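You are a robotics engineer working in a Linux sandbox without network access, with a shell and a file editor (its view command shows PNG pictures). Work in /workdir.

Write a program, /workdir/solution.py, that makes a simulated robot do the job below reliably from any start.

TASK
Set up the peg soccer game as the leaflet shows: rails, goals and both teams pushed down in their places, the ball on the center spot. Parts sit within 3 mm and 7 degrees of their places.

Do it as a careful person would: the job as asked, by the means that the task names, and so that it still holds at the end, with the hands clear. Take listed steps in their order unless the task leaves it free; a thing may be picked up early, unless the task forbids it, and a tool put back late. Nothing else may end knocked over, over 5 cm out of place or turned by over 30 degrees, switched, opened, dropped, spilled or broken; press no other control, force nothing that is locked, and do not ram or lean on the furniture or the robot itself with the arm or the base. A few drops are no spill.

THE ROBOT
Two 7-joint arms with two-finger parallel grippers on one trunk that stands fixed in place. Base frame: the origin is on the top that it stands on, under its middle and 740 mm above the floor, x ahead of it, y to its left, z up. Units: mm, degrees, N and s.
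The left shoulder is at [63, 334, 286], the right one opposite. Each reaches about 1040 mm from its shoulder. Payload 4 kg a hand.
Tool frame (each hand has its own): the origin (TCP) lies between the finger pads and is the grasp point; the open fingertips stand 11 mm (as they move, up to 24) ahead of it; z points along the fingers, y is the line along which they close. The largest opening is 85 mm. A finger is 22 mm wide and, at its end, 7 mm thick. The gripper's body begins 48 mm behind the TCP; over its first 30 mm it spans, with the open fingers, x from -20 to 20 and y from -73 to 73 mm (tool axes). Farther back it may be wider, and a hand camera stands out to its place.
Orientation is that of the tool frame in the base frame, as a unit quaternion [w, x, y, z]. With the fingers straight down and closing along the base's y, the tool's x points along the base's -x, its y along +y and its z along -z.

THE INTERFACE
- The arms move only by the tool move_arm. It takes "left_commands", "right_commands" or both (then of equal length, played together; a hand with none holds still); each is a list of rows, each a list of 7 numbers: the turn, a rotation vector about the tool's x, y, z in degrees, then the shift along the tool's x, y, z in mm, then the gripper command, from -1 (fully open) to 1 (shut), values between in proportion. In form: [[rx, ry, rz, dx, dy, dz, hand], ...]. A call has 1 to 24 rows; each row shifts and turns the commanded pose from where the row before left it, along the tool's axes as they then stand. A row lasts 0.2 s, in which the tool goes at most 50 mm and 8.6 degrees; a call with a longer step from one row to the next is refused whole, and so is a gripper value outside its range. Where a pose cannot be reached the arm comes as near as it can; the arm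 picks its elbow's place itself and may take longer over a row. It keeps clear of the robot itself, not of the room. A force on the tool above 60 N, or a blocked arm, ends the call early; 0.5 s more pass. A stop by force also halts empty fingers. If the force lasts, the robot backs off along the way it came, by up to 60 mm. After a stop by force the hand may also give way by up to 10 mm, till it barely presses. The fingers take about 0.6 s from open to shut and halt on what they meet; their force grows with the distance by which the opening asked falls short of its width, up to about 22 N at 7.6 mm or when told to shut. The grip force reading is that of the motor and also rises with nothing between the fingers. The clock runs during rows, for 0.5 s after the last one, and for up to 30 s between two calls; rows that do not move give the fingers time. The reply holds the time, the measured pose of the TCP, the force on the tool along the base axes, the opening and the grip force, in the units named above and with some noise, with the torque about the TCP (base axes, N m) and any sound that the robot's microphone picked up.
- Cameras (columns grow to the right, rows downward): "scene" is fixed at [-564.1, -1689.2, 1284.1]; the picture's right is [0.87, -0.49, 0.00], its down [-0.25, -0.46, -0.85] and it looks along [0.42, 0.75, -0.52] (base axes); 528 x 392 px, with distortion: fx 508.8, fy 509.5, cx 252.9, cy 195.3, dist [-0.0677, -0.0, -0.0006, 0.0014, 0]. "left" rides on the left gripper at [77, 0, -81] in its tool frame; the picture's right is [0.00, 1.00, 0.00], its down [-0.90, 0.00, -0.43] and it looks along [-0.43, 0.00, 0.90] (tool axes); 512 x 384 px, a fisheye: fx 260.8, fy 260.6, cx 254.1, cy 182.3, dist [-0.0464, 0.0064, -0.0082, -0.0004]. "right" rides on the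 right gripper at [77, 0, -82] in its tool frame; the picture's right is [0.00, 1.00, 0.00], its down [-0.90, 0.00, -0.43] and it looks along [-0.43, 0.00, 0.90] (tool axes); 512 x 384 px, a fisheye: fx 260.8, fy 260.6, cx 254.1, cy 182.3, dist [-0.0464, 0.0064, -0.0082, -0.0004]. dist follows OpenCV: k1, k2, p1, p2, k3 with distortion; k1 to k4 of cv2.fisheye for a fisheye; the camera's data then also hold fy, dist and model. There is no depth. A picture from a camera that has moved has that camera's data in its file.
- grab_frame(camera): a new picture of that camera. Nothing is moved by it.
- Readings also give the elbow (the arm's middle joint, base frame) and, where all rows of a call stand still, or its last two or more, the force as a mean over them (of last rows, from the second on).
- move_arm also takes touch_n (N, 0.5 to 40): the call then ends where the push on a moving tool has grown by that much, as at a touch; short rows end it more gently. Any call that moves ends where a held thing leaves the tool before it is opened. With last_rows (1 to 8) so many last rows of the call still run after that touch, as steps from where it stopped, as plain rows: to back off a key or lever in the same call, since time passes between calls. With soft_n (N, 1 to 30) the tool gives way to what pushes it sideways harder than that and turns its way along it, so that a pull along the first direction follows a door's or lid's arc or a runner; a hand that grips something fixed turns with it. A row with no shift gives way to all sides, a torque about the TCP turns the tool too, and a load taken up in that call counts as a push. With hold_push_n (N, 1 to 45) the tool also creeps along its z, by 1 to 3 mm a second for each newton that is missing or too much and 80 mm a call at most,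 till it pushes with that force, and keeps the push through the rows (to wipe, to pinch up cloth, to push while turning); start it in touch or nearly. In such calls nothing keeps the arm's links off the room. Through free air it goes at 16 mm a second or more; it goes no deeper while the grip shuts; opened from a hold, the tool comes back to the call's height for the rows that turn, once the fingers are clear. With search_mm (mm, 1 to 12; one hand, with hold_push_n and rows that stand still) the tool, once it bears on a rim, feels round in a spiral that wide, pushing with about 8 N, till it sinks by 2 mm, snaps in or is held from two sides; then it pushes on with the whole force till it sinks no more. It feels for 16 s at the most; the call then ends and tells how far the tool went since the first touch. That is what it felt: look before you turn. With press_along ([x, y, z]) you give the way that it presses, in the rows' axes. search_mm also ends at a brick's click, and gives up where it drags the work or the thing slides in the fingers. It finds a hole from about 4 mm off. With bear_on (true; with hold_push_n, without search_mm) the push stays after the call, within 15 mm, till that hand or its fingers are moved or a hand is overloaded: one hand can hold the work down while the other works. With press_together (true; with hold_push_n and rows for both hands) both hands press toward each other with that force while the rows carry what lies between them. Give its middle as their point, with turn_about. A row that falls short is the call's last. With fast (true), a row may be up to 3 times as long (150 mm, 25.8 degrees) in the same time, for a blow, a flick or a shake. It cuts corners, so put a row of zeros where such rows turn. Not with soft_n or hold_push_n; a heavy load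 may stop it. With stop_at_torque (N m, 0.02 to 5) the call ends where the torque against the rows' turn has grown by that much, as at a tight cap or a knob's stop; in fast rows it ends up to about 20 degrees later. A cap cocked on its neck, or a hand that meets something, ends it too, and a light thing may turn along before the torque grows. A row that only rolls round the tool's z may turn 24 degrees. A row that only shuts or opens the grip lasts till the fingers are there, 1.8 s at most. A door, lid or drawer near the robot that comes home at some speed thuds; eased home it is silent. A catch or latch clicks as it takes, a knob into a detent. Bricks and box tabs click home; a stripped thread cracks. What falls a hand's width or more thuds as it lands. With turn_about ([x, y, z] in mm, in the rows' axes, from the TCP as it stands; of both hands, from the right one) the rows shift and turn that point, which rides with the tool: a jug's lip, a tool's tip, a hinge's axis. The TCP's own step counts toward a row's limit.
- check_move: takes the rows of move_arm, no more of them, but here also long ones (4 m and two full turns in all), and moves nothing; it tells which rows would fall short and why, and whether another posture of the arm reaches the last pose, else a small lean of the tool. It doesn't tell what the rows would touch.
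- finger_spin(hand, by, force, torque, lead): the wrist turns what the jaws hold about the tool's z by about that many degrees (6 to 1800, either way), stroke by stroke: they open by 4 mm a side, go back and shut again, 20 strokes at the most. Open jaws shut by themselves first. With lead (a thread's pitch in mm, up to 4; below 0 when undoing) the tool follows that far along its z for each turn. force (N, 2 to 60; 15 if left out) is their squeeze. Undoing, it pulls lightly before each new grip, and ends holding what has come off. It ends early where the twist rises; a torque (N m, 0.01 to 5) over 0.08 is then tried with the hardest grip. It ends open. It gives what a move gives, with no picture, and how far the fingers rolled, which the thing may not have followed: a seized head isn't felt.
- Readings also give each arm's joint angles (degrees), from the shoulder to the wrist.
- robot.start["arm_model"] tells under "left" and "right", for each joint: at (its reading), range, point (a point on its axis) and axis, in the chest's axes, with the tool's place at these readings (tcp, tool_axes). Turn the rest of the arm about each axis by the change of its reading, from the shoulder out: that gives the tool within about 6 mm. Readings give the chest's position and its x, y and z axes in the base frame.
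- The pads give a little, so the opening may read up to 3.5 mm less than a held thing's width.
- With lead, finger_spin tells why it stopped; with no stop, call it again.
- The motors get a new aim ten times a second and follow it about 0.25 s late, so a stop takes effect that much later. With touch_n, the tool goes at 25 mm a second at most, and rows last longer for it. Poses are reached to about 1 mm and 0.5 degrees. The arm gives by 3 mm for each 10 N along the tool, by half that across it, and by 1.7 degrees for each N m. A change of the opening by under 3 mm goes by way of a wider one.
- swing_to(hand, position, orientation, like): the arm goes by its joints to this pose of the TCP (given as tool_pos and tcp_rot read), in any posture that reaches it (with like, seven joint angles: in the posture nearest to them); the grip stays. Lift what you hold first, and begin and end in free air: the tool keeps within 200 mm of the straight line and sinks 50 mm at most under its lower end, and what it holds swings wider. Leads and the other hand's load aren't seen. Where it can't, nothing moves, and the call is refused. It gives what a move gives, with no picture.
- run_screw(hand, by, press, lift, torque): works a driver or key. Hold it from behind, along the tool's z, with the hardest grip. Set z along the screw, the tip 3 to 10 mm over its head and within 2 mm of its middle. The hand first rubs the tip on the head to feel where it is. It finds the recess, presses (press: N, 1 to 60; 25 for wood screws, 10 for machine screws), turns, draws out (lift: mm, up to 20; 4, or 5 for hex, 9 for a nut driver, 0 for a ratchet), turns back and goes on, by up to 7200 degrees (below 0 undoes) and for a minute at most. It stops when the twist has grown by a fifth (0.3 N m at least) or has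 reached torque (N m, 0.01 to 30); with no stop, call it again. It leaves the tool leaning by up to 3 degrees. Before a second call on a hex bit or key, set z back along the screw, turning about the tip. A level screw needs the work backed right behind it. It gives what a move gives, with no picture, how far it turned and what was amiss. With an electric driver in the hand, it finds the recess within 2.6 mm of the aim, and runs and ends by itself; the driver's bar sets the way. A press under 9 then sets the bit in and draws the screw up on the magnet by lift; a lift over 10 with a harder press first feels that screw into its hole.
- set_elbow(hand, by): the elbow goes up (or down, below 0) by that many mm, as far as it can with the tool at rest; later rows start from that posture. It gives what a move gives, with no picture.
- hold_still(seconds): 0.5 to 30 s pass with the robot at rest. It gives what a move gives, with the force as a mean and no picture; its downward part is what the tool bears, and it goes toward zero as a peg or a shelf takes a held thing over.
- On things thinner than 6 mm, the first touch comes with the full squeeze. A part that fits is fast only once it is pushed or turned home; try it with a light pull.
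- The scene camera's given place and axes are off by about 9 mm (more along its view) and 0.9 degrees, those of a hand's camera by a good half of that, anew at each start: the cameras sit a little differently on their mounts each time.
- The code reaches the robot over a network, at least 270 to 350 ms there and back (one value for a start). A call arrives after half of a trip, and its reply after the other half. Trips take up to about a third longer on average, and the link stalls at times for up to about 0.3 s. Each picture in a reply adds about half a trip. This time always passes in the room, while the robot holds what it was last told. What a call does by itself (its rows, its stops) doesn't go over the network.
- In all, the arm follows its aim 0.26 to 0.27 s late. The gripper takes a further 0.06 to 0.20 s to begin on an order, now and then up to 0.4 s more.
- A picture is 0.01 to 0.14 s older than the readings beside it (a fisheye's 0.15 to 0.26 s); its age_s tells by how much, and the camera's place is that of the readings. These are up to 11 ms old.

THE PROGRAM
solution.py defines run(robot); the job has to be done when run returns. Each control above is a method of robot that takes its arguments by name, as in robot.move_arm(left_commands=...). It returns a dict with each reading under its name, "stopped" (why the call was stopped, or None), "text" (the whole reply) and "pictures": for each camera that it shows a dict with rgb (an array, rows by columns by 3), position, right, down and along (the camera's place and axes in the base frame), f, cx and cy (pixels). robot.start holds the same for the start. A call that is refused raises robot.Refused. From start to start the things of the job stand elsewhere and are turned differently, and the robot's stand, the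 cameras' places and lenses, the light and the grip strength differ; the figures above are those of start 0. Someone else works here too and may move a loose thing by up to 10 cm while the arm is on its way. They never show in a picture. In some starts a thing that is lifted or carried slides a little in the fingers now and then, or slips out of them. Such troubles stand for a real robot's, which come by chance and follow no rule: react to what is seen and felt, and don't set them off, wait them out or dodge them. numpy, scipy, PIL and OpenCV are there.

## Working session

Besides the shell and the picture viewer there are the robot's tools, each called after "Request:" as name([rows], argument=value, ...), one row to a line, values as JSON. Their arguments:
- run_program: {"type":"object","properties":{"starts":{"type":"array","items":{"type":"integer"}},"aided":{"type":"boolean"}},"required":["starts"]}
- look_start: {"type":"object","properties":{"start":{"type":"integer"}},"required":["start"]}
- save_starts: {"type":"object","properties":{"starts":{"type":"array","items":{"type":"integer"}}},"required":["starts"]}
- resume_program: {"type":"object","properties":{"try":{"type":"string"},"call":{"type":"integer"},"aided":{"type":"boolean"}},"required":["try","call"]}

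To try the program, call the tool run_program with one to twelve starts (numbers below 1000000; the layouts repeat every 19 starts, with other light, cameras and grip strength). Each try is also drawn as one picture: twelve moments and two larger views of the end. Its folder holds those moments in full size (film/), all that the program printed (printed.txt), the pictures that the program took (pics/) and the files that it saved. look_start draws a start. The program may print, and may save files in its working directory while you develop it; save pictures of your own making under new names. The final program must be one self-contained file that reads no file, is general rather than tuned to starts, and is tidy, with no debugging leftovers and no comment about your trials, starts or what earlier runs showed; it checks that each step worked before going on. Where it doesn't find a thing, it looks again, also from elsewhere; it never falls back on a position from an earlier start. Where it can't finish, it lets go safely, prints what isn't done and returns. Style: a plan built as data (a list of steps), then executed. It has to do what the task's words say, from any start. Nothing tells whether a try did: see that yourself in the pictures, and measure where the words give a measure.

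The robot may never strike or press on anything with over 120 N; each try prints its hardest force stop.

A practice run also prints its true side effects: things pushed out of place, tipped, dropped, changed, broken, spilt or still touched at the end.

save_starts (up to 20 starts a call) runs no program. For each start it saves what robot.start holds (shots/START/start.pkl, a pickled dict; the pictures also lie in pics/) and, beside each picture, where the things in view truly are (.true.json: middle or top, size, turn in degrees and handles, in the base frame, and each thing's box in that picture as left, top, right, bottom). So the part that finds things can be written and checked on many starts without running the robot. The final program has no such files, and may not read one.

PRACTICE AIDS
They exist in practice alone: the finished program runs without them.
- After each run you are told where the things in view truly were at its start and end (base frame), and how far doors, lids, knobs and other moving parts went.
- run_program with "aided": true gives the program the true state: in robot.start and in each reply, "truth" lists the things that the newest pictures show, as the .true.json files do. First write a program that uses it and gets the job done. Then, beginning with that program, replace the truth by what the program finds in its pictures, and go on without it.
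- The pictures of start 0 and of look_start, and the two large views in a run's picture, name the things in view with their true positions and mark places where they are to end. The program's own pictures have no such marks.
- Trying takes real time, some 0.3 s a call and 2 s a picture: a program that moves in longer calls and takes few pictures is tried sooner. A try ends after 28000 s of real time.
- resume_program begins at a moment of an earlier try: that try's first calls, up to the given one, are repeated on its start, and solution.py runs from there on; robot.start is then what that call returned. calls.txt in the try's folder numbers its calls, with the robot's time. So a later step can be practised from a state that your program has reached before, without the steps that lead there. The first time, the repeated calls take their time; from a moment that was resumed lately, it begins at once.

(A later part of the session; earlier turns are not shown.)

```bash
cd /workdir && cat src/a_base.py src/b_view.py
```

```text
"""Sets up the peg soccer game as its leaflet shows.

The program finds the pitch, calibrates the hand cameras on its markings, reads the line-up
from the leaflet and finds the parts. It then builds a plan (a list of steps) and executes it.
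Each part is measured just before it is gripped, watched while it is carried, felt into its
place with light touches and looked at again afterwards.

Units are mm, degrees and N. Poses are 4 x 4 matrices in the robot's base frame.
"""
from contextlib import suppress
from copy import copy
from dataclasses import dataclass
from functools import lru_cache, partial, reduce
from itertools import islice, product

import cv2
import numpy as np
from scipy import ndimage
from scipy.spatial.transform import Rotation


class Trouble(Exception):
    """A step did not work; the message says why."""


class NoWay(Trouble):
    """A hand cannot get where it is needed."""


class Moved(Trouble):
    """Things are not where they were seen."""


class Lost(Trouble):
    """A part has left the fingers, or has not stayed where it was put."""

    def __init__(self, message, kind, point):
        super().__init__(message)
        self.kind, self.point = kind, point


# ---------------------------------------------------------------- poses

def frame(position=(0, 0, 0), axes=None):
    pose = np.eye(4)
    pose[:3, 3] = position
    if axes is not None:
        pose[:3, :3] = axes
    return pose


def shift(x=0.0, y=0.0, z=0.0):
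    return frame((x, y, z))


def turn(x=0.0, y=0.0, z=0.0):
    return frame(axes=cv2.Rodrigues(np.radians(np.array([x, y, z], float)))[0])


def flat(x, y, yaw=0.0, z=0.0):
    return shift(x, y, z) @ turn(z=yaw)


def inverse(pose):
    return frame(-pose[:3, :3].T @ pose[:3, 3], pose[:3, :3].T)


def carry(pose, points):
    return np.asarray(points, float) @ pose[:3, :3].T + pose[:3, 3]


def turn_of(pose):
    return Rotation.from_matrix(pose[:3, :3]).as_rotvec(degrees=True)


def blend(a, b, share):
    step = inverse(a) @ b
    return a @ shift(*(share * step[:3, 3])) @ turn(*(share * turn_of(step)))


def norm(vectors):
    return np.sqrt(np.einsum("...i,...i", vectors, vectors))


def unit(vectors):
    vectors = np.asarray(vectors, float)
    return vectors / (norm(vectors)[..., None] + 1e-12)


def wrap(angle):
    return (angle + 180) % 360 - 180


def bearing(vector):
    return np.degrees(np.arctan2(vector[..., 1], vector[..., 0]))


def circle(count):
    angles = (np.arange(count) + 0.5) * 2 * np.pi / count
    return np.c_[np.cos(angles), np.sin(angles)]


def angle_between(a, b):
    return np.degrees(np.arccos(np.clip(np.sum(unit(a) * unit(b), -1), -1, 1)))


def swing(a, b):
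    """The shortest turn that takes direction a to direction b."""
    return turn(*(unit(np.cross(a, b)) * angle_between(a, b)))


UP = np.array([0.0, 0.0, 1.0])
FINGERS_DOWN = turn(x=180)


def hand_pose(position, heading, lean=(0.0, 0.0)):
    """Fingers down with the camera toward heading, then leaned about the base's x and y."""
    return frame(position) @ turn(*lean) @ turn(z=heading) @ FINGERS_DOWN


def backed_off(tools, distance):
    """Tool poses raised by that distance, as steeply as they can be in the plane of their pads."""
    backed = np.array(tools)
    backed[..., :3, 3] += distance * unit(UP - backed[..., 2:3, 1] * backed[..., :3, 1])
    return backed


def heading_and_lean(pose):
    lean = swing(-UP, pose[:3, 2])
    return bearing(lean[:3, :3].T @ pose[:3, 0]), turn_of(lean)[:2]


# ---------------------------------------------------------------- room taken by things

class Block:
    """A box with rounded edges; with two half sizes of zero it is a rod."""

    def __init__(self, pose, half, radius=0.0):
        self.pose, self.half, self.radius = pose, np.array(half, float), radius

    def local(self, points):
        """The points' x, y and z along the block's axes."""
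        points = (points - self.pose[:3, 3]) @ self.pose[:3, :3]
        return points[..., 0], points[..., 1], points[..., 2]

    def at(self, pose):
        return Block(pose @ self.pose, self.half, self.radius)

    def distance(self, points):
        beyond = [np.abs(along) - half for along, half in zip(self.local(points), self.half)]
        outside = np.sqrt(sum(np.maximum(b, 0) ** 2 for b in beyond))
        return outside + np.minimum(reduce(np.maximum, beyond), 0) - self.radius

    def hides(self, points, eye, margin=0.0):
        """Which points have the block between them and the eye."""
        enter, leave = 0.0, 1.0
        for start, end, half in zip(self.local(points), self.local(eye), self.half + 0.85 * self.radius + margin):
            way = end - start + 1e-7
            first, second = (-half - start) / way, (half - start) / way
            enter, leave = np.maximum(enter, np.minimum(first, second)), np.minimum(leave, np.maximum(first, second))
        return enter < leave

    def pieces(self, length):
        """The corners of the pieces that the block gives when it is cut to this length."""
        cuts = [np.linspace(-h, h, int(2 * h / length) + 2) for h in self.half + self.radius]
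        return [carry(self.pose, list(product(*spans))) for spans in product(*[zip(c, c[1:]) for c in cuts])]

    def beads(self, spacing):
        """Spheres (x, y, z, radius) that outline the block."""
        lines = [np.linspace(-h, h, int(np.ceil(2 * h / spacing)) + 1) for h in self.half]
        points = np.array(list(product(*lines)))
        points = points[(np.abs(points) >= self.half - 1e-6).any(1)]
        return np.c_[carry(self.pose, points), np.full(len(points), self.radius)]


def block(xs, ys, zs, radius=0.0):
    spans = np.array([xs, ys, zs], float)
    return Block(frame(spans.mean(1)), np.abs(spans[:, 1] - spans[:, 0]) / 2, radius)


def rod(a, b, radius):
    a, b = np.array(a, float), np.array(b, float)
    return Block(frame((a + b) / 2) @ swing(UP, b - a), (0, 0, norm(b - a) / 2), radius)


def hidden(points, eye, blocks):
    return reduce(np.logical_or, [item.hides(points, eye) for item in blocks], np.zeros(points.shape[:-1], bool))


def gaps(poses, beads, blocks, enough=40.0):
    """For each pose, the least distance of the beads from the blocks, capped at enough."""
    poses = np.asarray(poses)
    least = np.full(len(poses), enough)
    frames, sizes = np.array([item.pose for item in blocks]), np.array([item.half + item.radius for item in blocks])
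    for group in np.array_split(beads[np.argsort(beads[:, 2])], 1 + len(beads) // 150):
        points = group[:, :3] @ poses[:, :3, :3].transpose(0, 2, 1) + poses[:, None, :3, 3]
        span = (norm(group[:, :3] - group[:, :3].mean(0)) + group[:, 3]).max()
        middles = (points.mean(1) - frames[:, None, :3, 3]) @ frames[:, :3, :3]
        nearest = norm(np.maximum(np.abs(middles) - sizes[:, None], 0)) - span
        for k in np.flatnonzero((nearest < least).any(1)):
            near = nearest[k] < least
            least[near] = np.minimum(least[near], (blocks[k].distance(points[near]) - group[:, 3]).min(1))
    return least


# ---------------------------------------------------------------- the robot's shape

FULL_OPENING = 85.0
UPPER_ARM, FOREARM, HAND_LENGTH = 420.8, 314.4, 309.5
CAMERA_MOUNT = shift(76.9, 0, -81.4) @ turn(y=-25.5) @ turn(z=90)
MAST = [rod((0, 0, -40), (0, 0, 10), 60), block((-130, 70), (-28, 28), (60, 108)),
        rod((0, 0, 100), (-170, 0, 750), 22)]


def fingertip(opening):
    """How far the fingertips stand ahead of the TCP."""
    return 24.5 - 13.2 * (max(opening, 0.0) / FULL_OPENING) ** 2.6


def finger_blocks(opening):
    tip, face = fingertip(opening), opening / 2
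    blocks = []
    for side in (-1, 1):
        blocks += [
            block((-10, 10), (side * (face + 1), side * (face + 6.5)), (tip - 38, tip - 1), 1),
            block((-7, 7), (side * (face + 8), side * (face + 13.5)), (tip - 42, tip - 7), 1),
            block((-8, 8), (side * (face + 6), side * (face + 24)), (tip - 50, tip - 48), 6),
            rod((-6, side * (face + 23), tip - 50), (-6, side * (55 + opening / 12), tip - 94), 8),
            rod((6, side * (face + 23), tip - 50), (6, side * (55 + opening / 12), tip - 94), 8),
            rod((-12, side * (face + 8), tip - 56), (-12, side * 14, -68), 8),
            rod((12, side * (face + 8), tip - 56), (12, side * 14, -68), 8)]
    return blocks + [block((-10, 10), (-16, 16), (-80, -58), 10)]


def hand_blocks(opening):
    return finger_blocks(opening) + [
        rod((0, 0, -118), (0, 0, -150), 42), rod((0, 0, -170), (0, 0, -310), 47),
        block((-48, -42), (-8, 8), (-118, -89), 10), block((72, 90), (-6, 6), (-108, -90), 11),
        rod((40, 0, -125), (70, 0, -108), 10), block((45, 62), (-22, 22), (-170, -150), 26)]


@lru_cache(maxsize=None)
def hand_beads(opening):
    return np.vstack([item.beads(item.radius + 7 * (item.radius < 9)) for item in hand_blocks(opening)])


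# ---------------------------------------------------------------- pictures

def colour_score(rgb, colour):
    """From -1 (not that colour) to 1 (that colour), for white-balanced pixels."""
    r, g, b = rgb[..., 0], rgb[..., 1], rgb[..., 2]
    total = r + g + b + 30
    red = (r - g - np.maximum(g - b, 0)) / total
    margin = {
        "green": lambda: (g - np.maximum(r, b)) / total - 0.045,
        "red": lambda: (red - 0.135) * 0.7,
        "blue": lambda: (b - np.maximum(r, g)) / total - 0.085,
        "yellow": lambda: np.minimum((g - b) / total - 0.165, (r - g) / total + 0.02),
        "wood": lambda: np.minimum(np.minimum((r - b) / total - 0.07, 0.17 - red), (r - g) / total + 0.02),
        "plain": lambda: 0.06 - (np.maximum(np.maximum(r, g), b) - np.minimum(np.minimum(r, g), b)) / total,
    }[colour]()
    return np.clip(margin / 0.035, -1, 1)


def white_balance(rgb):
    """Gains that turn the table, the walls and the paper grey."""
    pixels = rgb.reshape(-1, 3)[::7].astype(float)
    pixels = pixels[(pixels.min(1) > 70) & (pixels.max(1) < 250)]
    gains = np.ones(3)
    for tolerance in (0.35, 0.15, 0.08):
        balanced = pixels * gains
        grey = pixels[np.ptp(balanced, axis=1) < tolerance * balanced.max(1)]
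        if len(grey) > 100:
            gains = np.median(grey.mean(1, keepdims=True) / grey, axis=0)
    return gains.astype(np.float32)


class View:
    """A picture, with the means to relate its pixels to points in the room."""

    def __init__(self, picture, gains, tool=None, mount=CAMERA_MOUNT, opening=FULL_OPENING, camera="scene"):
        self.rgb = cv2.GaussianBlur(picture["rgb"].astype(np.float32) * gains, (0, 0), 0.7)
        self.white = reduce(np.minimum, cv2.split(self.rgb))
        self.focal = np.array([picture["f"], picture.get("fy", picture["f"])])
        self.centre = np.array([picture["cx"], picture["cy"]])
        self.dist = np.array(picture.get("dist", np.zeros(5)), float)
        self.fisheye = picture.get("model") == "fisheye"
        axes = Rotation.from_matrix(np.stack([picture[k] for k in ("right", "down", "along")], 1))
        self.pose = frame(picture["position"], axes.as_matrix())
        self.tool, self.opening, self.camera = None, opening, camera
        self.scores = {}
        self.clear = np.ones(self.rgb.shape[:2], np.float32)
        if tool is not None:
            self.tool = frame(tool[:3, 3], self.pose[:3, :3] @ CAMERA_MOUNT[:3, :3].T)
            self.remount(mount)

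    @property
    def eye(self):
        return self.pose[:3, 3]

    def remount(self, mount):
        """Takes a new estimate of the camera's place on the hand, and masks the hand and the lens's rim out."""
        self.pose = self.tool @ mount
        rows, columns = np.indices(self.white.shape)
        self.clear = np.float32(np.hypot(columns - self.centre[0], rows - self.centre[1]) < 254)
        self.clear = self.without([item.at(self.tool) for item in finger_blocks(self.opening)]).clear

    def without(self, blocks):
        """The same view with these blocks masked out."""
        covered = np.zeros(self.white.shape, np.uint8)
        for item in blocks:
            for piece in item.pieces(50):
                cv2.fillConvexPoly(covered, cv2.convexHull(self.project(piece).round().astype(np.int32)), 1)
        view = copy(self)
        view.clear = self.clear * (1 - cv2.dilate(covered, np.ones((5, 5), np.uint8)))
        return view

    def seen_from(self, pose):
        """The same view, with its place given in the frame of this pose."""
        view = copy(self)
        view.pose = inverse(pose) @ self.pose
        return view

    def project(self, points, pose=None):
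        pose = self.pose if pose is None else pose
        local = (points - pose[:3, 3]) @ pose[:3, :3]
        radius = np.hypot(local[..., 0], local[..., 1]) + 1e-9
        angle = np.minimum(np.arctan2(radius, local[..., 2]), 1.3 if self.fisheye else 0.8)
        k = self.dist
        if self.fisheye:
            t = angle ** 2
            spread = angle * (1 + t * (k[0] + t * (k[1] + t * (k[2] + t * k[3]))))
        else:
            t = np.tan(angle) ** 2
            spread = np.tan(angle) * (1 + t * (k[0] + t * k[1]))
        return local[..., :2] * (spread / radius)[..., None] * self.focal + self.centre

    def scale_at(self, points):
        """Pixels per mm."""
        return self.focal[0] / norm(points - self.eye)

    @staticmethod
    def sample(image, pixels):
        pixels = np.asarray(pixels, np.float32)
        grid = pixels.reshape(-1, 2)
        padded = np.pad(grid, ((0, -len(grid) % 1024), (0, 0))).reshape(-1, 1024, 2)
        if not len(padded):
            return np.zeros(pixels.shape[:-1] + image.shape[2:], np.float32)
        values = cv2.remap(image, padded, None, cv2.INTER_LINEAR)
        return values.reshape(-1, *image.shape[2:])[:len(grid)].reshape(pixels.shape[:-1] + image.shape[2:])

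    def score(self, colour, points, pixels):
        if colour == "white spot":
            return self.white_spot(pixels, 10 * self.scale_at(points))
        if colour not in self.scores:
            self.scores[colour] = colour_score(self.rgb, colour)
        return self.sample(self.scores[colour], pixels)

    def white_spot(self, pixels, radius):
        """From -1 to 1: whether there is a white spot of this radius, with darker things round it."""
        ring = circle(8)[:, None, :] * radius.reshape(-1, 1)
        inside, around = (np.sort(self.sample(self.white, pixels.reshape(-1, 2) + k * ring), 0) for k in (0.4, 1.5))
        return np.clip(((inside[3] - around[-2]) / (around[-2] + 30) - 0.05) / 0.1, -1, 1).reshape(radius.shape)

    def sees(self, pixels):
        return self.sample(self.clear, pixels) > 0.99


def mean_score(views, colour, points, weights=None):
    """The colour's score at these points, averaged over the views that show them."""
    total, count = np.zeros(points.shape[:-1]), np.zeros(points.shape[:-1])
    for view, weight in zip(views, weights or [1.0] * len(views)):
        pixels = view.project(points)
        weight = weight * view.sample(view.clear, pixels)
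        total += weight * view.score(colour, points, pixels)
        count += weight
    return total / (count + 0.3)


def table_grid(centre, reach, step):
    xs = np.arange(-reach, reach + step / 2, step)
    return np.stack(np.meshgrid(centre[0] + xs, centre[1] + xs, [0.0], indexing="ij"), -1)[:, :, 0]


def search(views, marks, centre, reach, yaws, step=5.0):
    """Slides a pattern of marks (x, y, z, colour, weight) over the table; gives the best score and pose."""
    margin = int(max(np.hypot(mark[0], mark[1]) for mark in marks) / step) + 2
    grid = table_grid(centre, round(reach / step) * step + margin * step, step)
    maps = {key: mean_score(views, key[1], grid + key[0] * UP).astype(np.float32)
            for key in {mark[2:4] for mark in marks}}
    size = len(grid) - 2 * margin
    best, best_yaw = np.full((size, size), -np.inf), np.zeros((size, size))
    for yaw in yaws:
        offsets = np.round(carry(turn(z=yaw), [mark[:3] for mark in marks]) / step).astype(int) + margin
        total = np.zeros((size, size), np.float32)
        for (i, j, _), mark in zip(offsets, marks):
            total += mark[4] * maps[mark[2:4]][i:i + size, j:j + size]
        best_yaw[total > best] = yaw
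        best = np.maximum(best, total)
    i, j = np.unravel_index(ndimage.uniform_filter(best, 3).argmax(), best.shape)
    return best[i, j] / sum(abs(mark[4]) for mark in marks), flat(*grid[i + margin, j + margin, :2], best_yaw[i, j])


def marks_on(xs, ys, z, colour, weight):
    """Marks on a grid, which share the given weight."""
    return [(x, y, z, colour, weight / (len(xs) * len(ys))) for x in xs for y in ys]


def profiles(view, points, tangents, outward, reach):
    """Colours along short lines across a curve: (pixels, normals, offsets, colours, fully seen)."""
    pixels = view.project(points)
    along = view.project(points + 0.2 * tangents) - pixels
    normals = unit(np.stack([along[:, 1], -along[:, 0]], 1))
    normals *= np.where(np.sum((view.project(points + 0.2 * outward) - pixels) * normals, 1) < 0, -1, 1)[:, None]
    offsets = np.arange(-round(2 * reach) - 8, round(2 * reach) + 9) / 2
    lines = pixels[:, None] + offsets[None, :, None] * normals[:, None]
    seen = view.sees(lines[:, [4, len(offsets) // 2, -5]]).all(1)
    return pixels, normals, offsets[8:-8], view.sample(view.rgb, lines), seen


def beside(values, pixels):
    """The values that many pixels further out along each profile."""
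    start = 8 + round(2 * pixels)
    return values[:, start:values.shape[1] - 16 + start]


def peak_offsets(strength, offsets, preference):
    """Where each row's best peak is, its column, and whether it is a true peak."""
    inner = strength[:, 1:-1]
    is_peak = (inner >= strength[:, :-2]) & (inner > strength[:, 2:])
    column = np.where(is_peak, inner * preference[:, 1:-1], -1).argmax(1)
    rows = np.arange(len(column))
    before, top, after = (strength[rows, column + k] for k in range(3))
    fine = np.clip(0.5 * (before - after) / np.minimum(before - 2 * top + after, -1e-6), -1, 1)
    return offsets[column + 1] + fine / 2, column + 1, is_peak[rows, column]


@dataclass
class Matches:
    """Model points, the pixels where their edges were found, and the edges' normals."""
    view: View
    points: np.ndarray
    pixels: np.ndarray
    normals: np.ndarray
    tried: int

    def misses(self, pose, camera=None):
        return np.sum((self.view.project(carry(pose, self.points), camera) - self.pixels) * self.normals, 1)


@dataclass
class Fit:
    """A pose, and the share and number of the visible model points that lie on a found edge."""
    pose: np.ndarray
    share: float
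    hits: int


def support(matches, pose):
    """The share and number of the visible model points that are within a pixel or 0.6 mm of their edge."""
    hits = sum(np.count_nonzero(np.abs(m.misses(pose)) < np.maximum(1, 0.6 * m.view.scale_at(carry(pose, m.points))))
               for m in matches)
    return hits / max(sum(m.tried for m in matches), 1), hits


def improve(misses, values, sizes, scale):
    """One robust least-squares step; the values are expected to stay within about their sizes."""
    errors = misses(values)
    slopes = np.stack([(misses(values + step) - errors) / step.max() for step in np.diag(sizes) / 100], 1)
    change = np.zeros(len(values))
    for _ in range(6):
        weighted = slopes.T / (scale ** 2 + (errors + slopes @ change) ** 2)
        change = -np.linalg.solve(weighted @ slopes + np.diag(sizes ** -2.0), weighted @ errors + values / sizes ** 2)
    return values + change


def refine(match, views, pose, freedom, reaches=(7, 4, 2.5)):
    """Fits a pose to edges; gives it with its support. freedom is (how to adjust a pose, by how much)."""
    adjust, sizes = freedom
    start, values = pose, np.zeros(len(sizes))
    for reach in reaches:
        matches = [match(view, pose, reach) for view in views]

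        def misses(x):
            trial = adjust(start, x)
            return np.concatenate([m.misses(trial) for m in matches])

        values = improve(misses, values, np.array(sizes, float), reach / 4)
        pose = adjust(start, values)
    return Fit(pose, *support([match(view, pose, 2.5) for view in views], pose))


def sliding(pose, x):
    """A shift along the table and a turn about the vertical."""
    return shift(x[0], x[1]) @ frame(pose[:3, 3], turn(z=x[2])[:3, :3] @ pose[:3, :3])


def about(point):
    """Shifts and turns of a pose about one of its own points."""
    there, back = shift(*point), shift(*np.negative(point))
    return lambda pose, x: pose @ there @ shift(*x[:3]) @ turn(*x[3:]) @ back


ON_TABLE = sliding, (20, 20, 10)


# ---------------------------------------------------------------- the pitch

PITCH_TOP = 18.0
FIELD_HOLES = list(product((-48, 48), (-60, -20, 20, 60))) + [(0, -40), (0, 40)]
KEEPER_HOLES = {"red": (0, 85), "blue": (0, -85)}
PITCH_MARKS = (marks_on((-88, -60, 60, 88), np.linspace(-138, 138, 7), PITCH_TOP, "green", 3)
               + marks_on((-15, 15), (-55, 0, 55), PITCH_TOP, "green", 0.5)
               + marks_on((-18, 18), (88, 102, 118), PITCH_TOP, "red", 1)
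               + marks_on((-18, 18), (-88, -102, -118), PITCH_TOP, "blue", 1)
               + marks_on((-112, 112), np.linspace(-130, 130, 5), PITCH_TOP, "green", -1)
               + marks_on((-80, 0, 80), (-162, 162), PITCH_TOP, "green", -0.6))


def pitch_markings():
    """Rows of x, y, normal x, normal y, and 1 for a hole's rim or 0 for a white line."""
    rows = []
    for side in (-1, 1):
        rows += [(side * 77.25, y, 1, 0, 0) for y in np.arange(-122, 123, 6)]
        rows += [(x, side * 128.45, 0, 1, 0) for x in np.arange(-72, 73, 4)]
        rows += [(x, side * 75.65, 0, 1, 0) for x in np.arange(-28, 29, 4)]
        rows += [(side * x, -0.1, 0, 1, 0) for x in np.arange(30, 73, 4)]
        rows += [(x, side * y, 1, 0, 0) for x in (-33.3, 33.3) for y in np.arange(81, 107, 4)]
    rings = [(0, 0, 25.0, 28, 0)] + [(x, y, 5.15, 10, 1) for x, y in FIELD_HOLES + list(KEEPER_HOLES.values())]
    rings += [(x, y, 4.3, 8, 1) for x, y in product((-28, 28), (-115, 115))]
    for x, y, radius, count, rim in rings:
        rows += [(x + radius * c, y + radius * s, c, s, rim) for c, s in circle(count)]
    return np.array(rows, float)


MARKINGS = pitch_markings()


def match_pitch(view, pose, reach, blocks=()):
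    points = np.c_[MARKINGS[:, :2], np.full(len(MARKINGS), PITCH_TOP)]
    outward = np.c_[MARKINGS[:, 2:4], np.zeros(len(MARKINGS))] @ pose[:3, :3].T
    pixels, normals, offsets, colours, seen = profiles(view, carry(pose, points), np.cross(UP, outward), outward, reach)
    seen &= ~hidden(carry(pose, points), view.eye, blocks)
    white, bright, rim = colours.min(2), colours.max(2), MARKINGS[:, 4:] > 0
    ridge = beside(white, 0) - (beside(white, -2) + beside(white, 2)) / 2
    strength = np.where(rim, beside(bright, 1) - beside(bright, -1), ridge)
    contrast = np.where(rim, strength, beside(white, 0) - np.maximum(beside(white, -3.5), beside(white, 3.5)))
    painted = np.max([colour_score(beside(colours, 3.5), c) for c in ("green", "red", "blue")], 0) > 0
    where, column, found = peak_offsets(strength, offsets, painted * (contrast > 8) + 1e-3)
    rows = np.arange(len(points))
    found &= seen & painted[rows, column] & (contrast[rows, column] > 8)
    return Matches(view, points[found], (pixels + where[:, None] * normals)[found], normals[found], seen.sum())


def calibrate(views, mount, pitch):
    """Fits a camera's place on its hand, together with the pitch's pose, to views of the pitch."""
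    values, sizes = np.zeros(9), np.array([8, 8, 8, 0.8, 0.8, 0.8, 60, 60, 20])
    step = inverse(CAMERA_MOUNT) @ mount
    values[:6] = *step[:3, 3], *turn_of(step)

    def estimates(x):
        return CAMERA_MOUNT @ shift(*x[:3]) @ turn(*x[3:6]), pitch @ flat(*x[6:])

    for reach in (10, 7, 4, 2.5, 2.5):
        matches = [match_pitch(view, estimates(values)[1], reach) for view in views]

        def misses(x):
            camera, pose = estimates(x)
            return np.concatenate([m.misses(pose, m.view.tool @ camera) for m in matches])

        values = improve(misses, values, sizes, reach / 6)
        for view in views:
            view.remount(estimates(values)[0])
    mount, pitch = estimates(values)
    return mount, pitch, min(support([m], pitch)[0] for m in matches)
```

```bash
cd /workdir && cat src/c_parts.py
```

```text
# ---------------------------------------------------------------- shapes and their outlines

def cuboid(xs, ys, zs):
    return np.array(list(product(xs, ys, zs)), float)


def turned(profile, x=0.0):
    """Points on a round, upright piece, from pairs of radius and height."""
    return np.array([(x + r * c, r * s, z) for r, z in profile for c, s in circle(28)])


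def sphere(radius, height):
    return turned([(radius * np.sin(a), height - radius * np.cos(a)) for a in np.linspace(0.05, 3.09, 15)])


@dataclass(eq=False)
class Shape:
    """Convex pieces (points, colours) for the eye, and blocks for the hands to avoid."""
    pieces: list
    blocks: list

    def __post_init__(self):
        self.points = np.vstack([points for points, _ in self.pieces])
        self.middle = (self.points.min(0) + self.points.max(0)) / 2
        self.size = np.ptp(self.points, axis=0)
        self.colours = sorted({colour for _, colours in self.pieces for colour in colours})

    def outline(self, eye, spacing):
        """Silhouette points, an angle of spacing apart, their tangents, normals and colour flags."""
        axes = swing(UP, unit(self.points - eye).mean(0))[:3, :3]
        hulls, found = [], []
        for piece, _ in self.pieces:
            local = (piece - eye) @ axes
            order = cv2.convexHull((1000 * local[:, :2] / np.maximum(local[:, 2:], 1)).astype(np.float32),
                                   returnPoints=False)[:, 0]
            corners = piece[np.append(order, order[0])]
            normals = unit(np.cross(corners[:-1] - eye, corners[1:] - eye))
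            hulls.append((corners, normals * -np.sign(np.sum(normals @ (piece.mean(0) - eye)))))
        for (corners, normals), (_, colours) in zip(hulls, self.pieces):
            arc = np.append(0, np.cumsum(norm(np.diff(unit(corners - eye), axis=0))))
            steps = np.arange(spacing / 2, arc[-1], spacing)
            side = np.searchsorted(arc, steps) - 1
            points = np.stack([np.interp(steps, arc, corners[:, k]) for k in range(3)], 1)
            probes = unit(points - eye) + 0.004 * normals[side]
            free = np.all([(probes @ other.T).max(1) > 0 for _, other in hulls], 0)
            flags = np.tile([colour in colours for colour in self.colours], (len(points), 1))
            found.append(np.hstack([points, np.cross(unit(points - eye), normals[side]), normals[side], flags])[free])
        return np.hsplit(np.vstack(found), [3, 6, 9])

    def matcher(self, blocks=(), held=False):
        """A function that finds this shape's edges in a view, where the blocks do not hide them."""
        in_front = {}

        def match(view, pose, reach):
            if view not in in_front:
                in_front[view] = [item for item in blocks
                                  if item.hides(carry(pose, self.middle), view.eye, norm(self.size) / 2 + 15)]
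            spacing = max(2.0, self.size.max() / 50) / norm(view.eye - pose[:3, 3])
            points, tangents, outward, flags = self.outline(carry(inverse(pose), view.eye), spacing)
            placed, axes = carry(pose, points), pose[:3, :3].T
            pixels, normals, offsets, colours, seen = profiles(view, placed, tangents @ axes, outward @ axes, reach)
            if held:
                seen = (np.abs(pixels - view.centre) < (200, 160)).all(1) & view.sees(pixels + 4 * normals)
            seen &= ~hidden(placed, view.eye, in_front[view])
            own = np.max([np.where(flags[:, [k]], colour_score(colours, colour), -1)
                          for k, colour in enumerate(self.colours)], 0)
            inside, outside = np.maximum(beside(own, -1.5), beside(own, -2.5)), beside(own, 2.5)
            strength = norm(beside(colours, 1) - beside(colours, -1))
            preference = np.clip(inside + 0.7, 0.01, 1) * (2 - outside) * np.exp(-0.7 * (offsets / reach) ** 2)
            where, column, found = peak_offsets(strength, offsets, preference)
            rows = np.arange(len(points))
            found &= seen & ((inside[rows, column] > -0.5) | held) & (strength[rows, column] > 11)
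            return Matches(view, points[found], (pixels + where[:, None] * normals)[found], normals[found], seen.sum())

        return match


# ---------------------------------------------------------------- the kit

def player_shape(colour):
    return Shape([(turned([(4, 0), (5, 1), (5, 11)]), ["wood"]), (turned([(9, 11), (9, 37), (5.5, 41)]), [colour]),
                  (sphere(7.3, 47), [colour, "wood"])],
                 [rod((0, 0, 17), (0, 0, 34), 9.5), rod((0, 0, 5), (0, 0, 12), 5), rod((0, 0, 46), (0, 0, 47), 7.5)])


def rail_shape(pieces, colours):
    return Shape([(cuboid(xs, (-3, 3), zs), colours) for xs, zs in pieces],
                 [block(xs, (-3, 3), zs) for xs, zs in pieces])


def board_shape(x, y, top):
    return Shape([(cuboid((-x, x), (-y, y), (0, top)), ["wood"])], [block((-x, x), (-y, y), (0, top))])


LONG_RAIL_SHAPE = rail_shape([((-130.5, 130.5), (11, 43)), ((-150, 150), (11, 27)), ((-150, -137.5), (11, 43)),
                              ((137.5, 150), (11, 43)), ((-99, -71), (0, 12)), ((71, 99), (0, 12))], ["wood"])
END_RAIL_SHAPE = rail_shape([((-81.5, 81.5), (0, 32)), ((-100, 100), (16, 32)), ((-100, -88.5), (0, 32)),
                             ((88.5, 100), (0, 32))], ["wood", "yellow"])
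GOAL_SHAPE = Shape([(points, ["plain"]) for points in (
    cuboid((-34, 34), (-5, 5), (60, 72)), turned([(4, 0), (4, 61)], -28), turned([(4, 0), (4, 61)], 28))],
    [block((-34, 34), (-5, 5), (60, 72)), rod((-28, 0, 4), (-28, 0, 60), 4), rod((28, 0, 4), (28, 0, 60), 4)])
BALL_SHAPE = Shape([(sphere(10, 10), ["plain"])], [Block(shift(z=10), (0, 0, 0), 10)])

BOARD_TOP = 16.0
RACK_MARKS = (marks_on(np.linspace(-108, 108, 7), (-56, -30, 0, 30, 56), BOARD_TOP, "wood", 3)
              + marks_on((-132, 132), (-55, -35, -15), BOARD_TOP, "wood", -1)
              + marks_on(np.linspace(-108, 108, 7), (-78, 84), BOARD_TOP, "wood", -1.5))
LONG_RAIL_MARKS = marks_on((-142, -130, 130, 142), (17, 51), 32, "wood", 1)
STAND_MARKS = (marks_on(np.linspace(-140, 140, 9), (-36, 0, 36), BOARD_TOP, "wood", 3)
               + marks_on(np.linspace(-140, 140, 9), (-56, 56), BOARD_TOP, "wood", -2)
               + marks_on((-161, 161), (-30, 0, 30), BOARD_TOP, "wood", -1))
PAD_POINT = (0, 0, 14)
FROM_TOP, FROM_FOOT, FROM_FACES = turn(), turn(x=180), (turn(x=90), turn(x=-90))


@dataclass(eq=False)
class Grip:
    """A part's pose in the tool frame, its width between the pads, and the opening with which it is taken."""
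    cost: float
    pose: np.ndarray
    width: float
    opening: float


def grip_at(cost, point, depth, width, tilt=0.0, side=FROM_TOP, margin=16):
    """The grip from this side in which the fingertips reach by depth past this point of the part."""
    tool = shift(*point) @ side @ turn(y=tilt) @ FINGERS_DOWN @ shift(z=depth - fingertip(width))
    return Grip(cost, inverse(tool), width, width + margin)


def edge_grips(top, depth, width, places):
    return [grip_at(abs(tilt) / 10 + abs(along) / 15, (along, 0, top), depth - abs(tilt) / 8, width, tilt)
            for along in places for tilt in (0, -12, 12, -25)]


def rail_grips(top, depth, far_places):
    """Grips by the upper edge and, for a rail that has fallen, by either edge or across its height."""
    grips = edge_grips(top, depth, 6, (0, -25, 25, -50, 50))
    for along in (0, 25, -25, 50, -50, *far_places, *np.negative(far_places)):
        cost = 9 + abs(abs(along) - 50) / 40
        for more, reach in ((0, 15), (1.5, 8)):
            grips += [grip_at(cost + more, (along, 0, z), reach, 6, 0, side)
                      for z, side in ((top, FROM_TOP), (top - 32, FROM_FOOT))]
        for (more, reach), side, margin in product(((0, 6), (0.5, 1.5), (2, 0)), FROM_FACES, (16, 8)):
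            grips.append(grip_at(cost + more + 16 / margin - 1, (along, 0, top - 16), reach, 32, 0, side, margin))
    return grips


def goal_grips():
    """Grips by the bar and, for a goal that has fallen, across its posts."""
    return edge_grips(72, 18, 10, (0,)) + [
        grip_at(9 + abs(tilt) / 20 + (8 - reach) / 6 + abs(z - 34) / 15 + 14 / margin, (0, 0, z), reach, 64, tilt,
                turn(x=90) @ turn(z=spin), margin)
        for z, reach, tilt, spin, margin in product((34, 18), (8, 3.2, 1.5), (0, -30, 30), (90, -90), (14, 8))]


def player_grips():
    """Grips across the body and, for a player that lies in a tight spot, from head to foot."""
    grips = [grip_at(2 + abs(z - 25) / 8 + abs(abs(tilt) - 90) / 15, (0, 0, z), 6 - abs(abs(tilt) - 90) / 6, 18, tilt)
             for tilt in (-90, 90, -75, 75) for z in (25, 17, 33)]
    for tilt in (0, -10, 10, -20, 20, -30, 30, -38, 38, -45, -52, -58):
        cos, sin = np.cos(np.radians(tilt)), abs(np.sin(np.radians(tilt)))
        for cost, depth, lowest in ((0, 14, 16), (0.5, 14, 21), (1, (6.5 - 11 * cos) / max(sin, 0.5), 15.5)):
            grips.append(grip_at(cost + abs(tilt) / 12, (0, 0, lowest + depth * cos + 11 * sin), depth, 18, tilt))
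    return grips + [grip_at(9 + abs(aside) / 5, (aside, 0, 27), 6, 54, 0, side, 12)
                    for aside in (0, -6, 6) for side in FROM_FACES]


def ball_grips():
    return [grip_at(abs(tilt) / 10 + abs(aside) / 4 + 16 / margin - 1, (aside, 0, 10), 6 - abs(tilt) / 5.5, 20, tilt,
                    margin=margin) for tilt in (0, -10, 10, -20, 20) for aside in (0, -5, 5) for margin in (16, 8)]


@dataclass(eq=False)
class Kind:
    """A sort of part. Its frame has z up from the middle of its foot, and y across its width.

    feet: where along x it enters its place; depth: how far; play: how far off (x, y) it still goes in."""
    name: str
    colour: str
    shape: Shape
    width: float
    grips: list
    feet: tuple
    depth: float
    play: tuple

    @property
    def round(self):
        return len(self.feet) == 1

    @property
    def spins(self):
        """The turns that leave the part looking the same."""
        return [turn(z=angle) for angle in range(0, 360, 12 if self.round else 180)]


LONG_RAIL = Kind("long rail", "wood", LONG_RAIL_SHAPE, 6, rail_grips(43, 21, (115, 135)), (-85, 85), 11, (1.6, 0.6))
END_RAIL = Kind("end rail", "yellow", END_RAIL_SHAPE, 6, rail_grips(32, 16, (68, 89)), (-85, 85), 32, (1.4, 1.4))
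GOAL = Kind("goal", "plain", GOAL_SHAPE, 10, goal_grips(), (-28, 28), 12, (1.0, 1.0))
PLAYERS = {team: Kind(team + " player", team, player_shape(team), 18, player_grips(), (0,), 11, (1.1, 1.1))
           for team in KEEPER_HOLES}
BALL = Kind("ball", "white spot", BALL_SHAPE, 20, ball_grips(), (0,), 1, (3.0, 3.0))
SMALL_PARTS = {PLAYERS["red"]: 4, PLAYERS["blue"]: 4, BALL: 1}
RACK_PLACES = [(END_RAIL, shift(0, -51, 4)), (END_RAIL, shift(0, -17, 4)),
               (LONG_RAIL, shift(0, 17, 5)), (LONG_RAIL, shift(0, 51, 5))]
GOAL_PLACES = [shift(x, y, 4) for x in (-75, 75) for y in (-24, 24)]


@dataclass(eq=False)
class Board:
    """The pitch, the rack or the team stand."""
    name: str
    shape: Shape
    marks: list
    pose: np.ndarray = None

    def block(self):
        return self.shape.blocks[0].at(self.pose)


@dataclass(eq=False)
class Part:
    """A part where it rests; one that sits in a board moves along with it."""
    kind: Kind
    pose: np.ndarray
    board: Board = None
    placed: bool = False
    set_aside: bool = False
    support: float = 1.0

    @property
    def upright(self):
        return angle_between(self.pose[:3, 2], UP) < 3

    @property
    def middle(self):
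        return carry(self.pose, self.kind.shape.middle)

    @property
    def core(self):
        """The middle of its main piece."""
        return self.blocks()[0].pose[:3, 3]

    def blocks(self):
        return [item.at(self.pose) for item in self.kind.shape.blocks]

    def beads(self):
        return np.vstack([item.beads(8) for item in self.blocks()])


# ---------------------------------------------------------------- finding things

def views_of(views, point, blocks=(), count=4):
    """The nearest views that show the point."""
    nearest = sorted(views, key=lambda view: norm(view.eye - point))
    showing = (view for view in nearest if view.sees(view.project(point)) and not hidden(point, view.eye, blocks))
    return list(islice(showing, count))


def peaks(values, grid, least, apart=5):
    values = cv2.GaussianBlur(values.astype(np.float32), (0, 0), 1)
    spots = np.argwhere((values >= ndimage.maximum_filter(values, apart)) & (values > least))
    return [grid[tuple(spot)] for spot in sorted(spots, key=lambda spot: -values[tuple(spot)])]


def floor_under(point, boards):
    """The height of the table or board at this point."""
    tops = [2 * item.half[2] for item in boards if item.distance(np.array([point[0], point[1], 8.0])) < 0]
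    return max(tops, default=0.0)


def fit_player(kind, views, spot, boards, blocks):
    """Tries the ways in which a player can rest near the spot."""
    cube = table_grid(spot, 30, 3)[:, :, None] + np.arange(3, 76, 3)[:, None] * UP
    labels, count = ndimage.label(mean_score(views, kind.colour, cube) > 0.5)
    blobs = [cube[labels == k + 1] for k in range(count)] or [spot[None]]
    blob = min(blobs, key=lambda points: norm(points - spot).min() - len(points) ** (1 / 3))
    floor, match = floor_under(blob.mean(0), boards), kind.shape.matcher(blocks)

    def resting(height, tilt=0, yaw=0):
        x, y, _ = np.average(blob, 0, 1 / (1 + (blob[:, 2] - height) ** 4 / 200))
        return flat(x, y, yaw, height) @ turn(y=tilt) @ shift(z=-25)

    fits = [refine(match, views, resting(z + 25), ON_TABLE) for z in ((floor, floor - 11) if floor else (0,))]
    if max(fit.share for fit in fits) < 0.68:
        for tilt, height, freedom, penalty in ((90, floor + 9, ON_TABLE, 0.02),
                                               (50, floor + 19, (about((0, 0, 27)), (6, 6, 6, 15, 15, 1)), 0.08)):
            starts = [resting(height, tilt, yaw) for yaw in range(0, 360, 30)]
            rough = max((refine(match, views[:3], pose, freedom, (7, 4)) for pose in starts), key=lambda fit: fit.share)
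            fits.append(refine(match, views, rough.pose, freedom))
            fits[-1].share -= penalty
    return max(fits, key=lambda fit: fit.share)


def fit_ball(kind, views, spot, boards, blocks):
    """Fits the ball's outline, and counts the fit only as far as all around it is darker."""
    pose = flat(*spot[:2], z=floor_under(spot, boards))
    fit = refine(kind.shape.matcher(blocks), views, pose, (about((0, 0, 10)), (8, 8, 0.5, 1, 1, 1)))
    centre, darker = carry(fit.pose, (0, 0, 10)), []
    for view in views:
        rim = carry(fit.pose, kind.shape.outline(carry(inverse(fit.pose), view.eye), 0.01)[0])
        inside, around = (view.sample(view.white, view.project(centre + k * (rim - centre))) for k in (0.5, 1.45))
        darker.append(np.mean(around < 0.9 * np.percentile(inside, 75)))
    fit.share *= np.median(darker) ** 2
    return fit


def find_small_parts(views, centre, reach, boards, blocks):
    """The players and balls within reach of the centre."""
    grid = table_grid(centre, reach, 4.0)
    tall = [item for item in blocks if item.half.max() + item.radius > 45 and item not in boards]
    weights = [np.clip(350 / norm(grid - view.eye), 0, 1) ** 3
               * ~hidden(grid + 30 * UP, view.eye, tall) for view in views]
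    found = []
    for kind in SMALL_PARTS:
        heights = np.array((10, 27) if kind is BALL else (9, 30, 48))
        layers = np.array([mean_score(views, kind.colour, grid + z * UP, weights) for z in heights])
        for spot in peaks(layers.max(0), grid + heights[layers.argmax(0)][..., None] * UP, -0.1 if kind is BALL else 0.1):
            taken = blocks + [item for part in found for item in part.blocks()]
            near = [] if any(item.distance(spot) < 3 for item in taken) else views_of(views, spot + 6 * UP, taken)
            if not near:
                continue
            fit = (fit_ball if kind is BALL else fit_player)(kind, near, spot, boards, taken)
            part = Part(kind, fit.pose, support=fit.share)
            apart = all(item.distance(part.middle) > 5 for item in taken)
            if apart and fit.share > (0.55 if kind is BALL else 0.45) and fit.hits > 20:
                found.append(part)
    return found


CELL = np.array([4.0, 4.0, 6.0])


def edge_volume(colour, views, centre, cells, boards):
    """How clearly the views show an edge of this colour in each cell over the table, from 0 to 6.

    Indexed by the edge's direction (in steps of 30 degrees; a seventh entry is for the colour alone), height, x, y."""
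    grid = table_grid(centre, cells * CELL[0], CELL[0])
    normals = np.float32(circle(12)[:6] @ turn(z=-75)[:2, :2])
    volume = np.zeros((7, 40, *grid.shape[:2]), np.uint8)
    for level in range(16):
        points = grid + (level + 0.5) * CELL[2] * UP
        total, count = 0.0, 0.7
        for view in views:
            pixels = np.float32(view.project(points))
            colours = view.sample(view.rgb, cv2.resize(pixels, None, fx=2, fy=2))
            own = np.maximum(colour_score(colours, colour), 0)
            slopes = np.gradient(np.log(colours + 40), axis=(0, 1))
            across = np.dstack([norm(x * slopes[0] + y * slopes[1]) for x, y in normals])
            edges = (across - 1.5 * np.roll(across, 3, 2)) * cv2.dilate(own, np.ones((3, 3)))[..., None]
            edges = np.clip(cv2.dilate(edges, np.ones((4, 4))) / 0.07, 0, 1)
            seen = (view.sees(pixels) & ~hidden(points, view.eye, boards))[..., None]
            total, count = total + seen * np.dstack([edges, own])[1::2, 1::2], count + seen
        volume[:, level] = np.moveaxis(np.round(7 * (total / count) ** 1.5), 2, 0)
    return np.minimum(volume, 6)


def search_fallen(kind, views, centre, reach, boards):
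    """Tries a rail's or a goal's outline at all places and turns near the centre; gives the likeliest poses."""
    shape = kind.shape
    outline, tangents = shape.outline(shape.middle + (0, 1e4, 0), 1e-4)[:2]
    chosen = np.linspace(0, len(outline) - 1, 32).astype(int)
    inside = np.vstack([carry(item.pose, np.outer((-0.7, 0, 0.7), item.half == item.half.max()) * item.half)
                        for item in shape.blocks[:3]])
    marks = (np.vstack([outline[chosen], inside]) - shape.middle) * (1, 0, 1)
    margin, half = int(norm(marks).max() / CELL[0]) + 1, int(reach / CELL[0])
    volume = edge_volume(kind.colour, views, centre, half + margin, boards)
    slopes = [np.degrees(np.arcsin(rise)) for rise in np.arange(-72, 73, 18) / shape.size[0] if abs(rise) < 0.7]
    turns = [turn(z=yaw) @ turn(y=slope) @ turn(x=lean) for yaw in np.linspace(0, 360, 4 * margin, False)
             for slope in slopes for lean in np.linspace(0, 180, 7 if shape.size[2] < 50 else 11)]
    size = 2 * half + 1
    best, found = np.zeros((size, size), np.uint8), np.zeros((size, size, 2), int)
    for index, rotation in enumerate(turns):
        offsets = np.round(carry(rotation, marks) / CELL).astype(int)
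        lowest = offsets[:, 2].min()
        directions = [*np.round(bearing(carry(rotation, tangents[chosen])) / 30).astype(int) % 6, *[6] * len(inside)]
        total = np.zeros((9, size, size), np.uint8)
        for direction, (i, j, k) in zip(directions, (offsets + (margin, margin, -lowest)).tolist()):
            total += volume[direction, k:k + 9, i:i + size, j:j + size]
        better = total.max(0) > best
        best[better] = total[:, better].max(0)
        found[better, 0], found[better, 1] = index, total[:, better].argmax(0) - lowest
    poses = []
    for _ in range(10):
        i, j = np.unravel_index(best.argmax(), best.shape)
        best[max(i - 3, 0):i + 4, max(j - 3, 0):j + 4] = 0
        middle = np.array([i - half, j - half, found[i, j, 1] + 0.5]) * CELL + (*centre[:2], 0)
        poses.append(shift(*middle) @ turns[found[i, j, 0]] @ shift(*-shape.middle))
    return poses


def fit_fallen(kind, views, starts, boards):
    """The best fit of a rail or a goal near any of these poses."""
    match = kind.shape.matcher(boards)
    centre = kind.shape.middle if kind is GOAL else kind.shape.blocks[0].pose[:3, 3]
    pivot = about(centre)

    def fitted(pose, freedom, bonus):
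        fit = refine(match, views, pose, freedom)
        fit.share = fit.share * fit.hits / (fit.hits + 20) + bonus
        return fit

    def best_near(poses):
        """Fits each pose freely, and also as lying flat on the table or a board."""
        fits = []
        for pose in poses:
            point, level = carry(pose, centre), swing(pose[:3, 1], np.copysign(UP, pose[2, 1])) @ pose
            lying = frame((*point[:2], floor_under(point, boards) + kind.width / 2), level[:3, :3]) @ shift(*-centre)
            fits += [fitted(pose, (pivot, (6, 6, 6, 15, 6, 6)), 0.0), fitted(lying, ON_TABLE, 0.03)]
        return max(fits, key=lambda fit: fit.share)

    best = best_near([pivot(pose, (0, 0, 0, flip, 0, 0)) for pose in starts for flip in (0, 180)])
    changes = [(0, 0), (-9, 0), (9, 0), (-20, 0), (20, 0), (0, -25), (0, 25), (0, 180)]
    for _ in range(4):
        fit = best_near([pivot(best.pose, (x, 0, 0, lean, 0, 0)) for x, lean in changes])
        if fit.share < best.share + 0.005:
            break
        best = fit
    return best


# ---------------------------------------------------------------- the leaflet

SHEET = turn(y=-60)
DIAGRAM_ON_SHEET = SHEET @ shift(51.5, -100.3)
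DIAGRAM_SCALE = 0.344
LEAFLET_BLOCKS = [block((0, 309), (-211, 211), (-100, 0)).at(SHEET), block((110, 197), (-211, 211), (0, 190))]
WALL_BLOCKS = [block((200, 900), (-2000, 2000), (0, 2000)), block((150, 200), (120, 2000), (330, 450))]


def on_diagram(x, y):
    """Where a point of the pitch is drawn in the view from above, in the leaflet's frame."""
    return carry(DIAGRAM_ON_SHEET, (DIAGRAM_SCALE * x, DIAGRAM_SCALE * y, 0))


def find_leaflet(views, pitch):
    """Finds the leaflet by its view from above; gives the Fit."""
    centre = on_diagram(0, 0) * (1, 1, 0)
    marks = [(*(on_diagram(x, y) - centre).round(1), colour, weight) for x, y, _, colour, weight in PITCH_MARKS]
    pose = search(views, marks, pitch[:2, 3] + (200, -60), 200, range(-20, 21, 4), 3.0)[1] @ shift(*-centre)
    corners = np.array([on_diagram(x, y) for x, y in product((-100, 100), (-150, 150))])
    diagram = Shape([(corners, ["green"])], [])
    return refine(diagram.matcher(), views_of(views, carry(pose, on_diagram(0, 0)), count=5), pose, ON_TABLE)


def read_line_up(views, leaflet):
    """The holes of each team, goalkeeper first, as the view from above shows them; None if unclear."""
    views = views_of(views, carry(leaflet, on_diagram(0, 0)), count=3)
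    dots = np.array([[on_diagram(*(hole + 4 * way)) for way in circle(6)] for hole in np.array(FIELD_HOLES)])
    colours = np.mean([view.sample(view.rgb, view.project(carry(leaflet, dots))) for view in views], (0, 2))
    line_up = {}
    for team, channel in (("red", 0), ("blue", 2)):
        shares = colours[:, channel] / colours.sum(1)
        order = np.argsort(-shares)
        if shares[order[2]] - shares[order[3]] < 0.04:
            return None
        line_up[team] = [KEEPER_HOLES[team]] + [FIELD_HOLES[k] for k in sorted(order[:3])]
    return line_up
```

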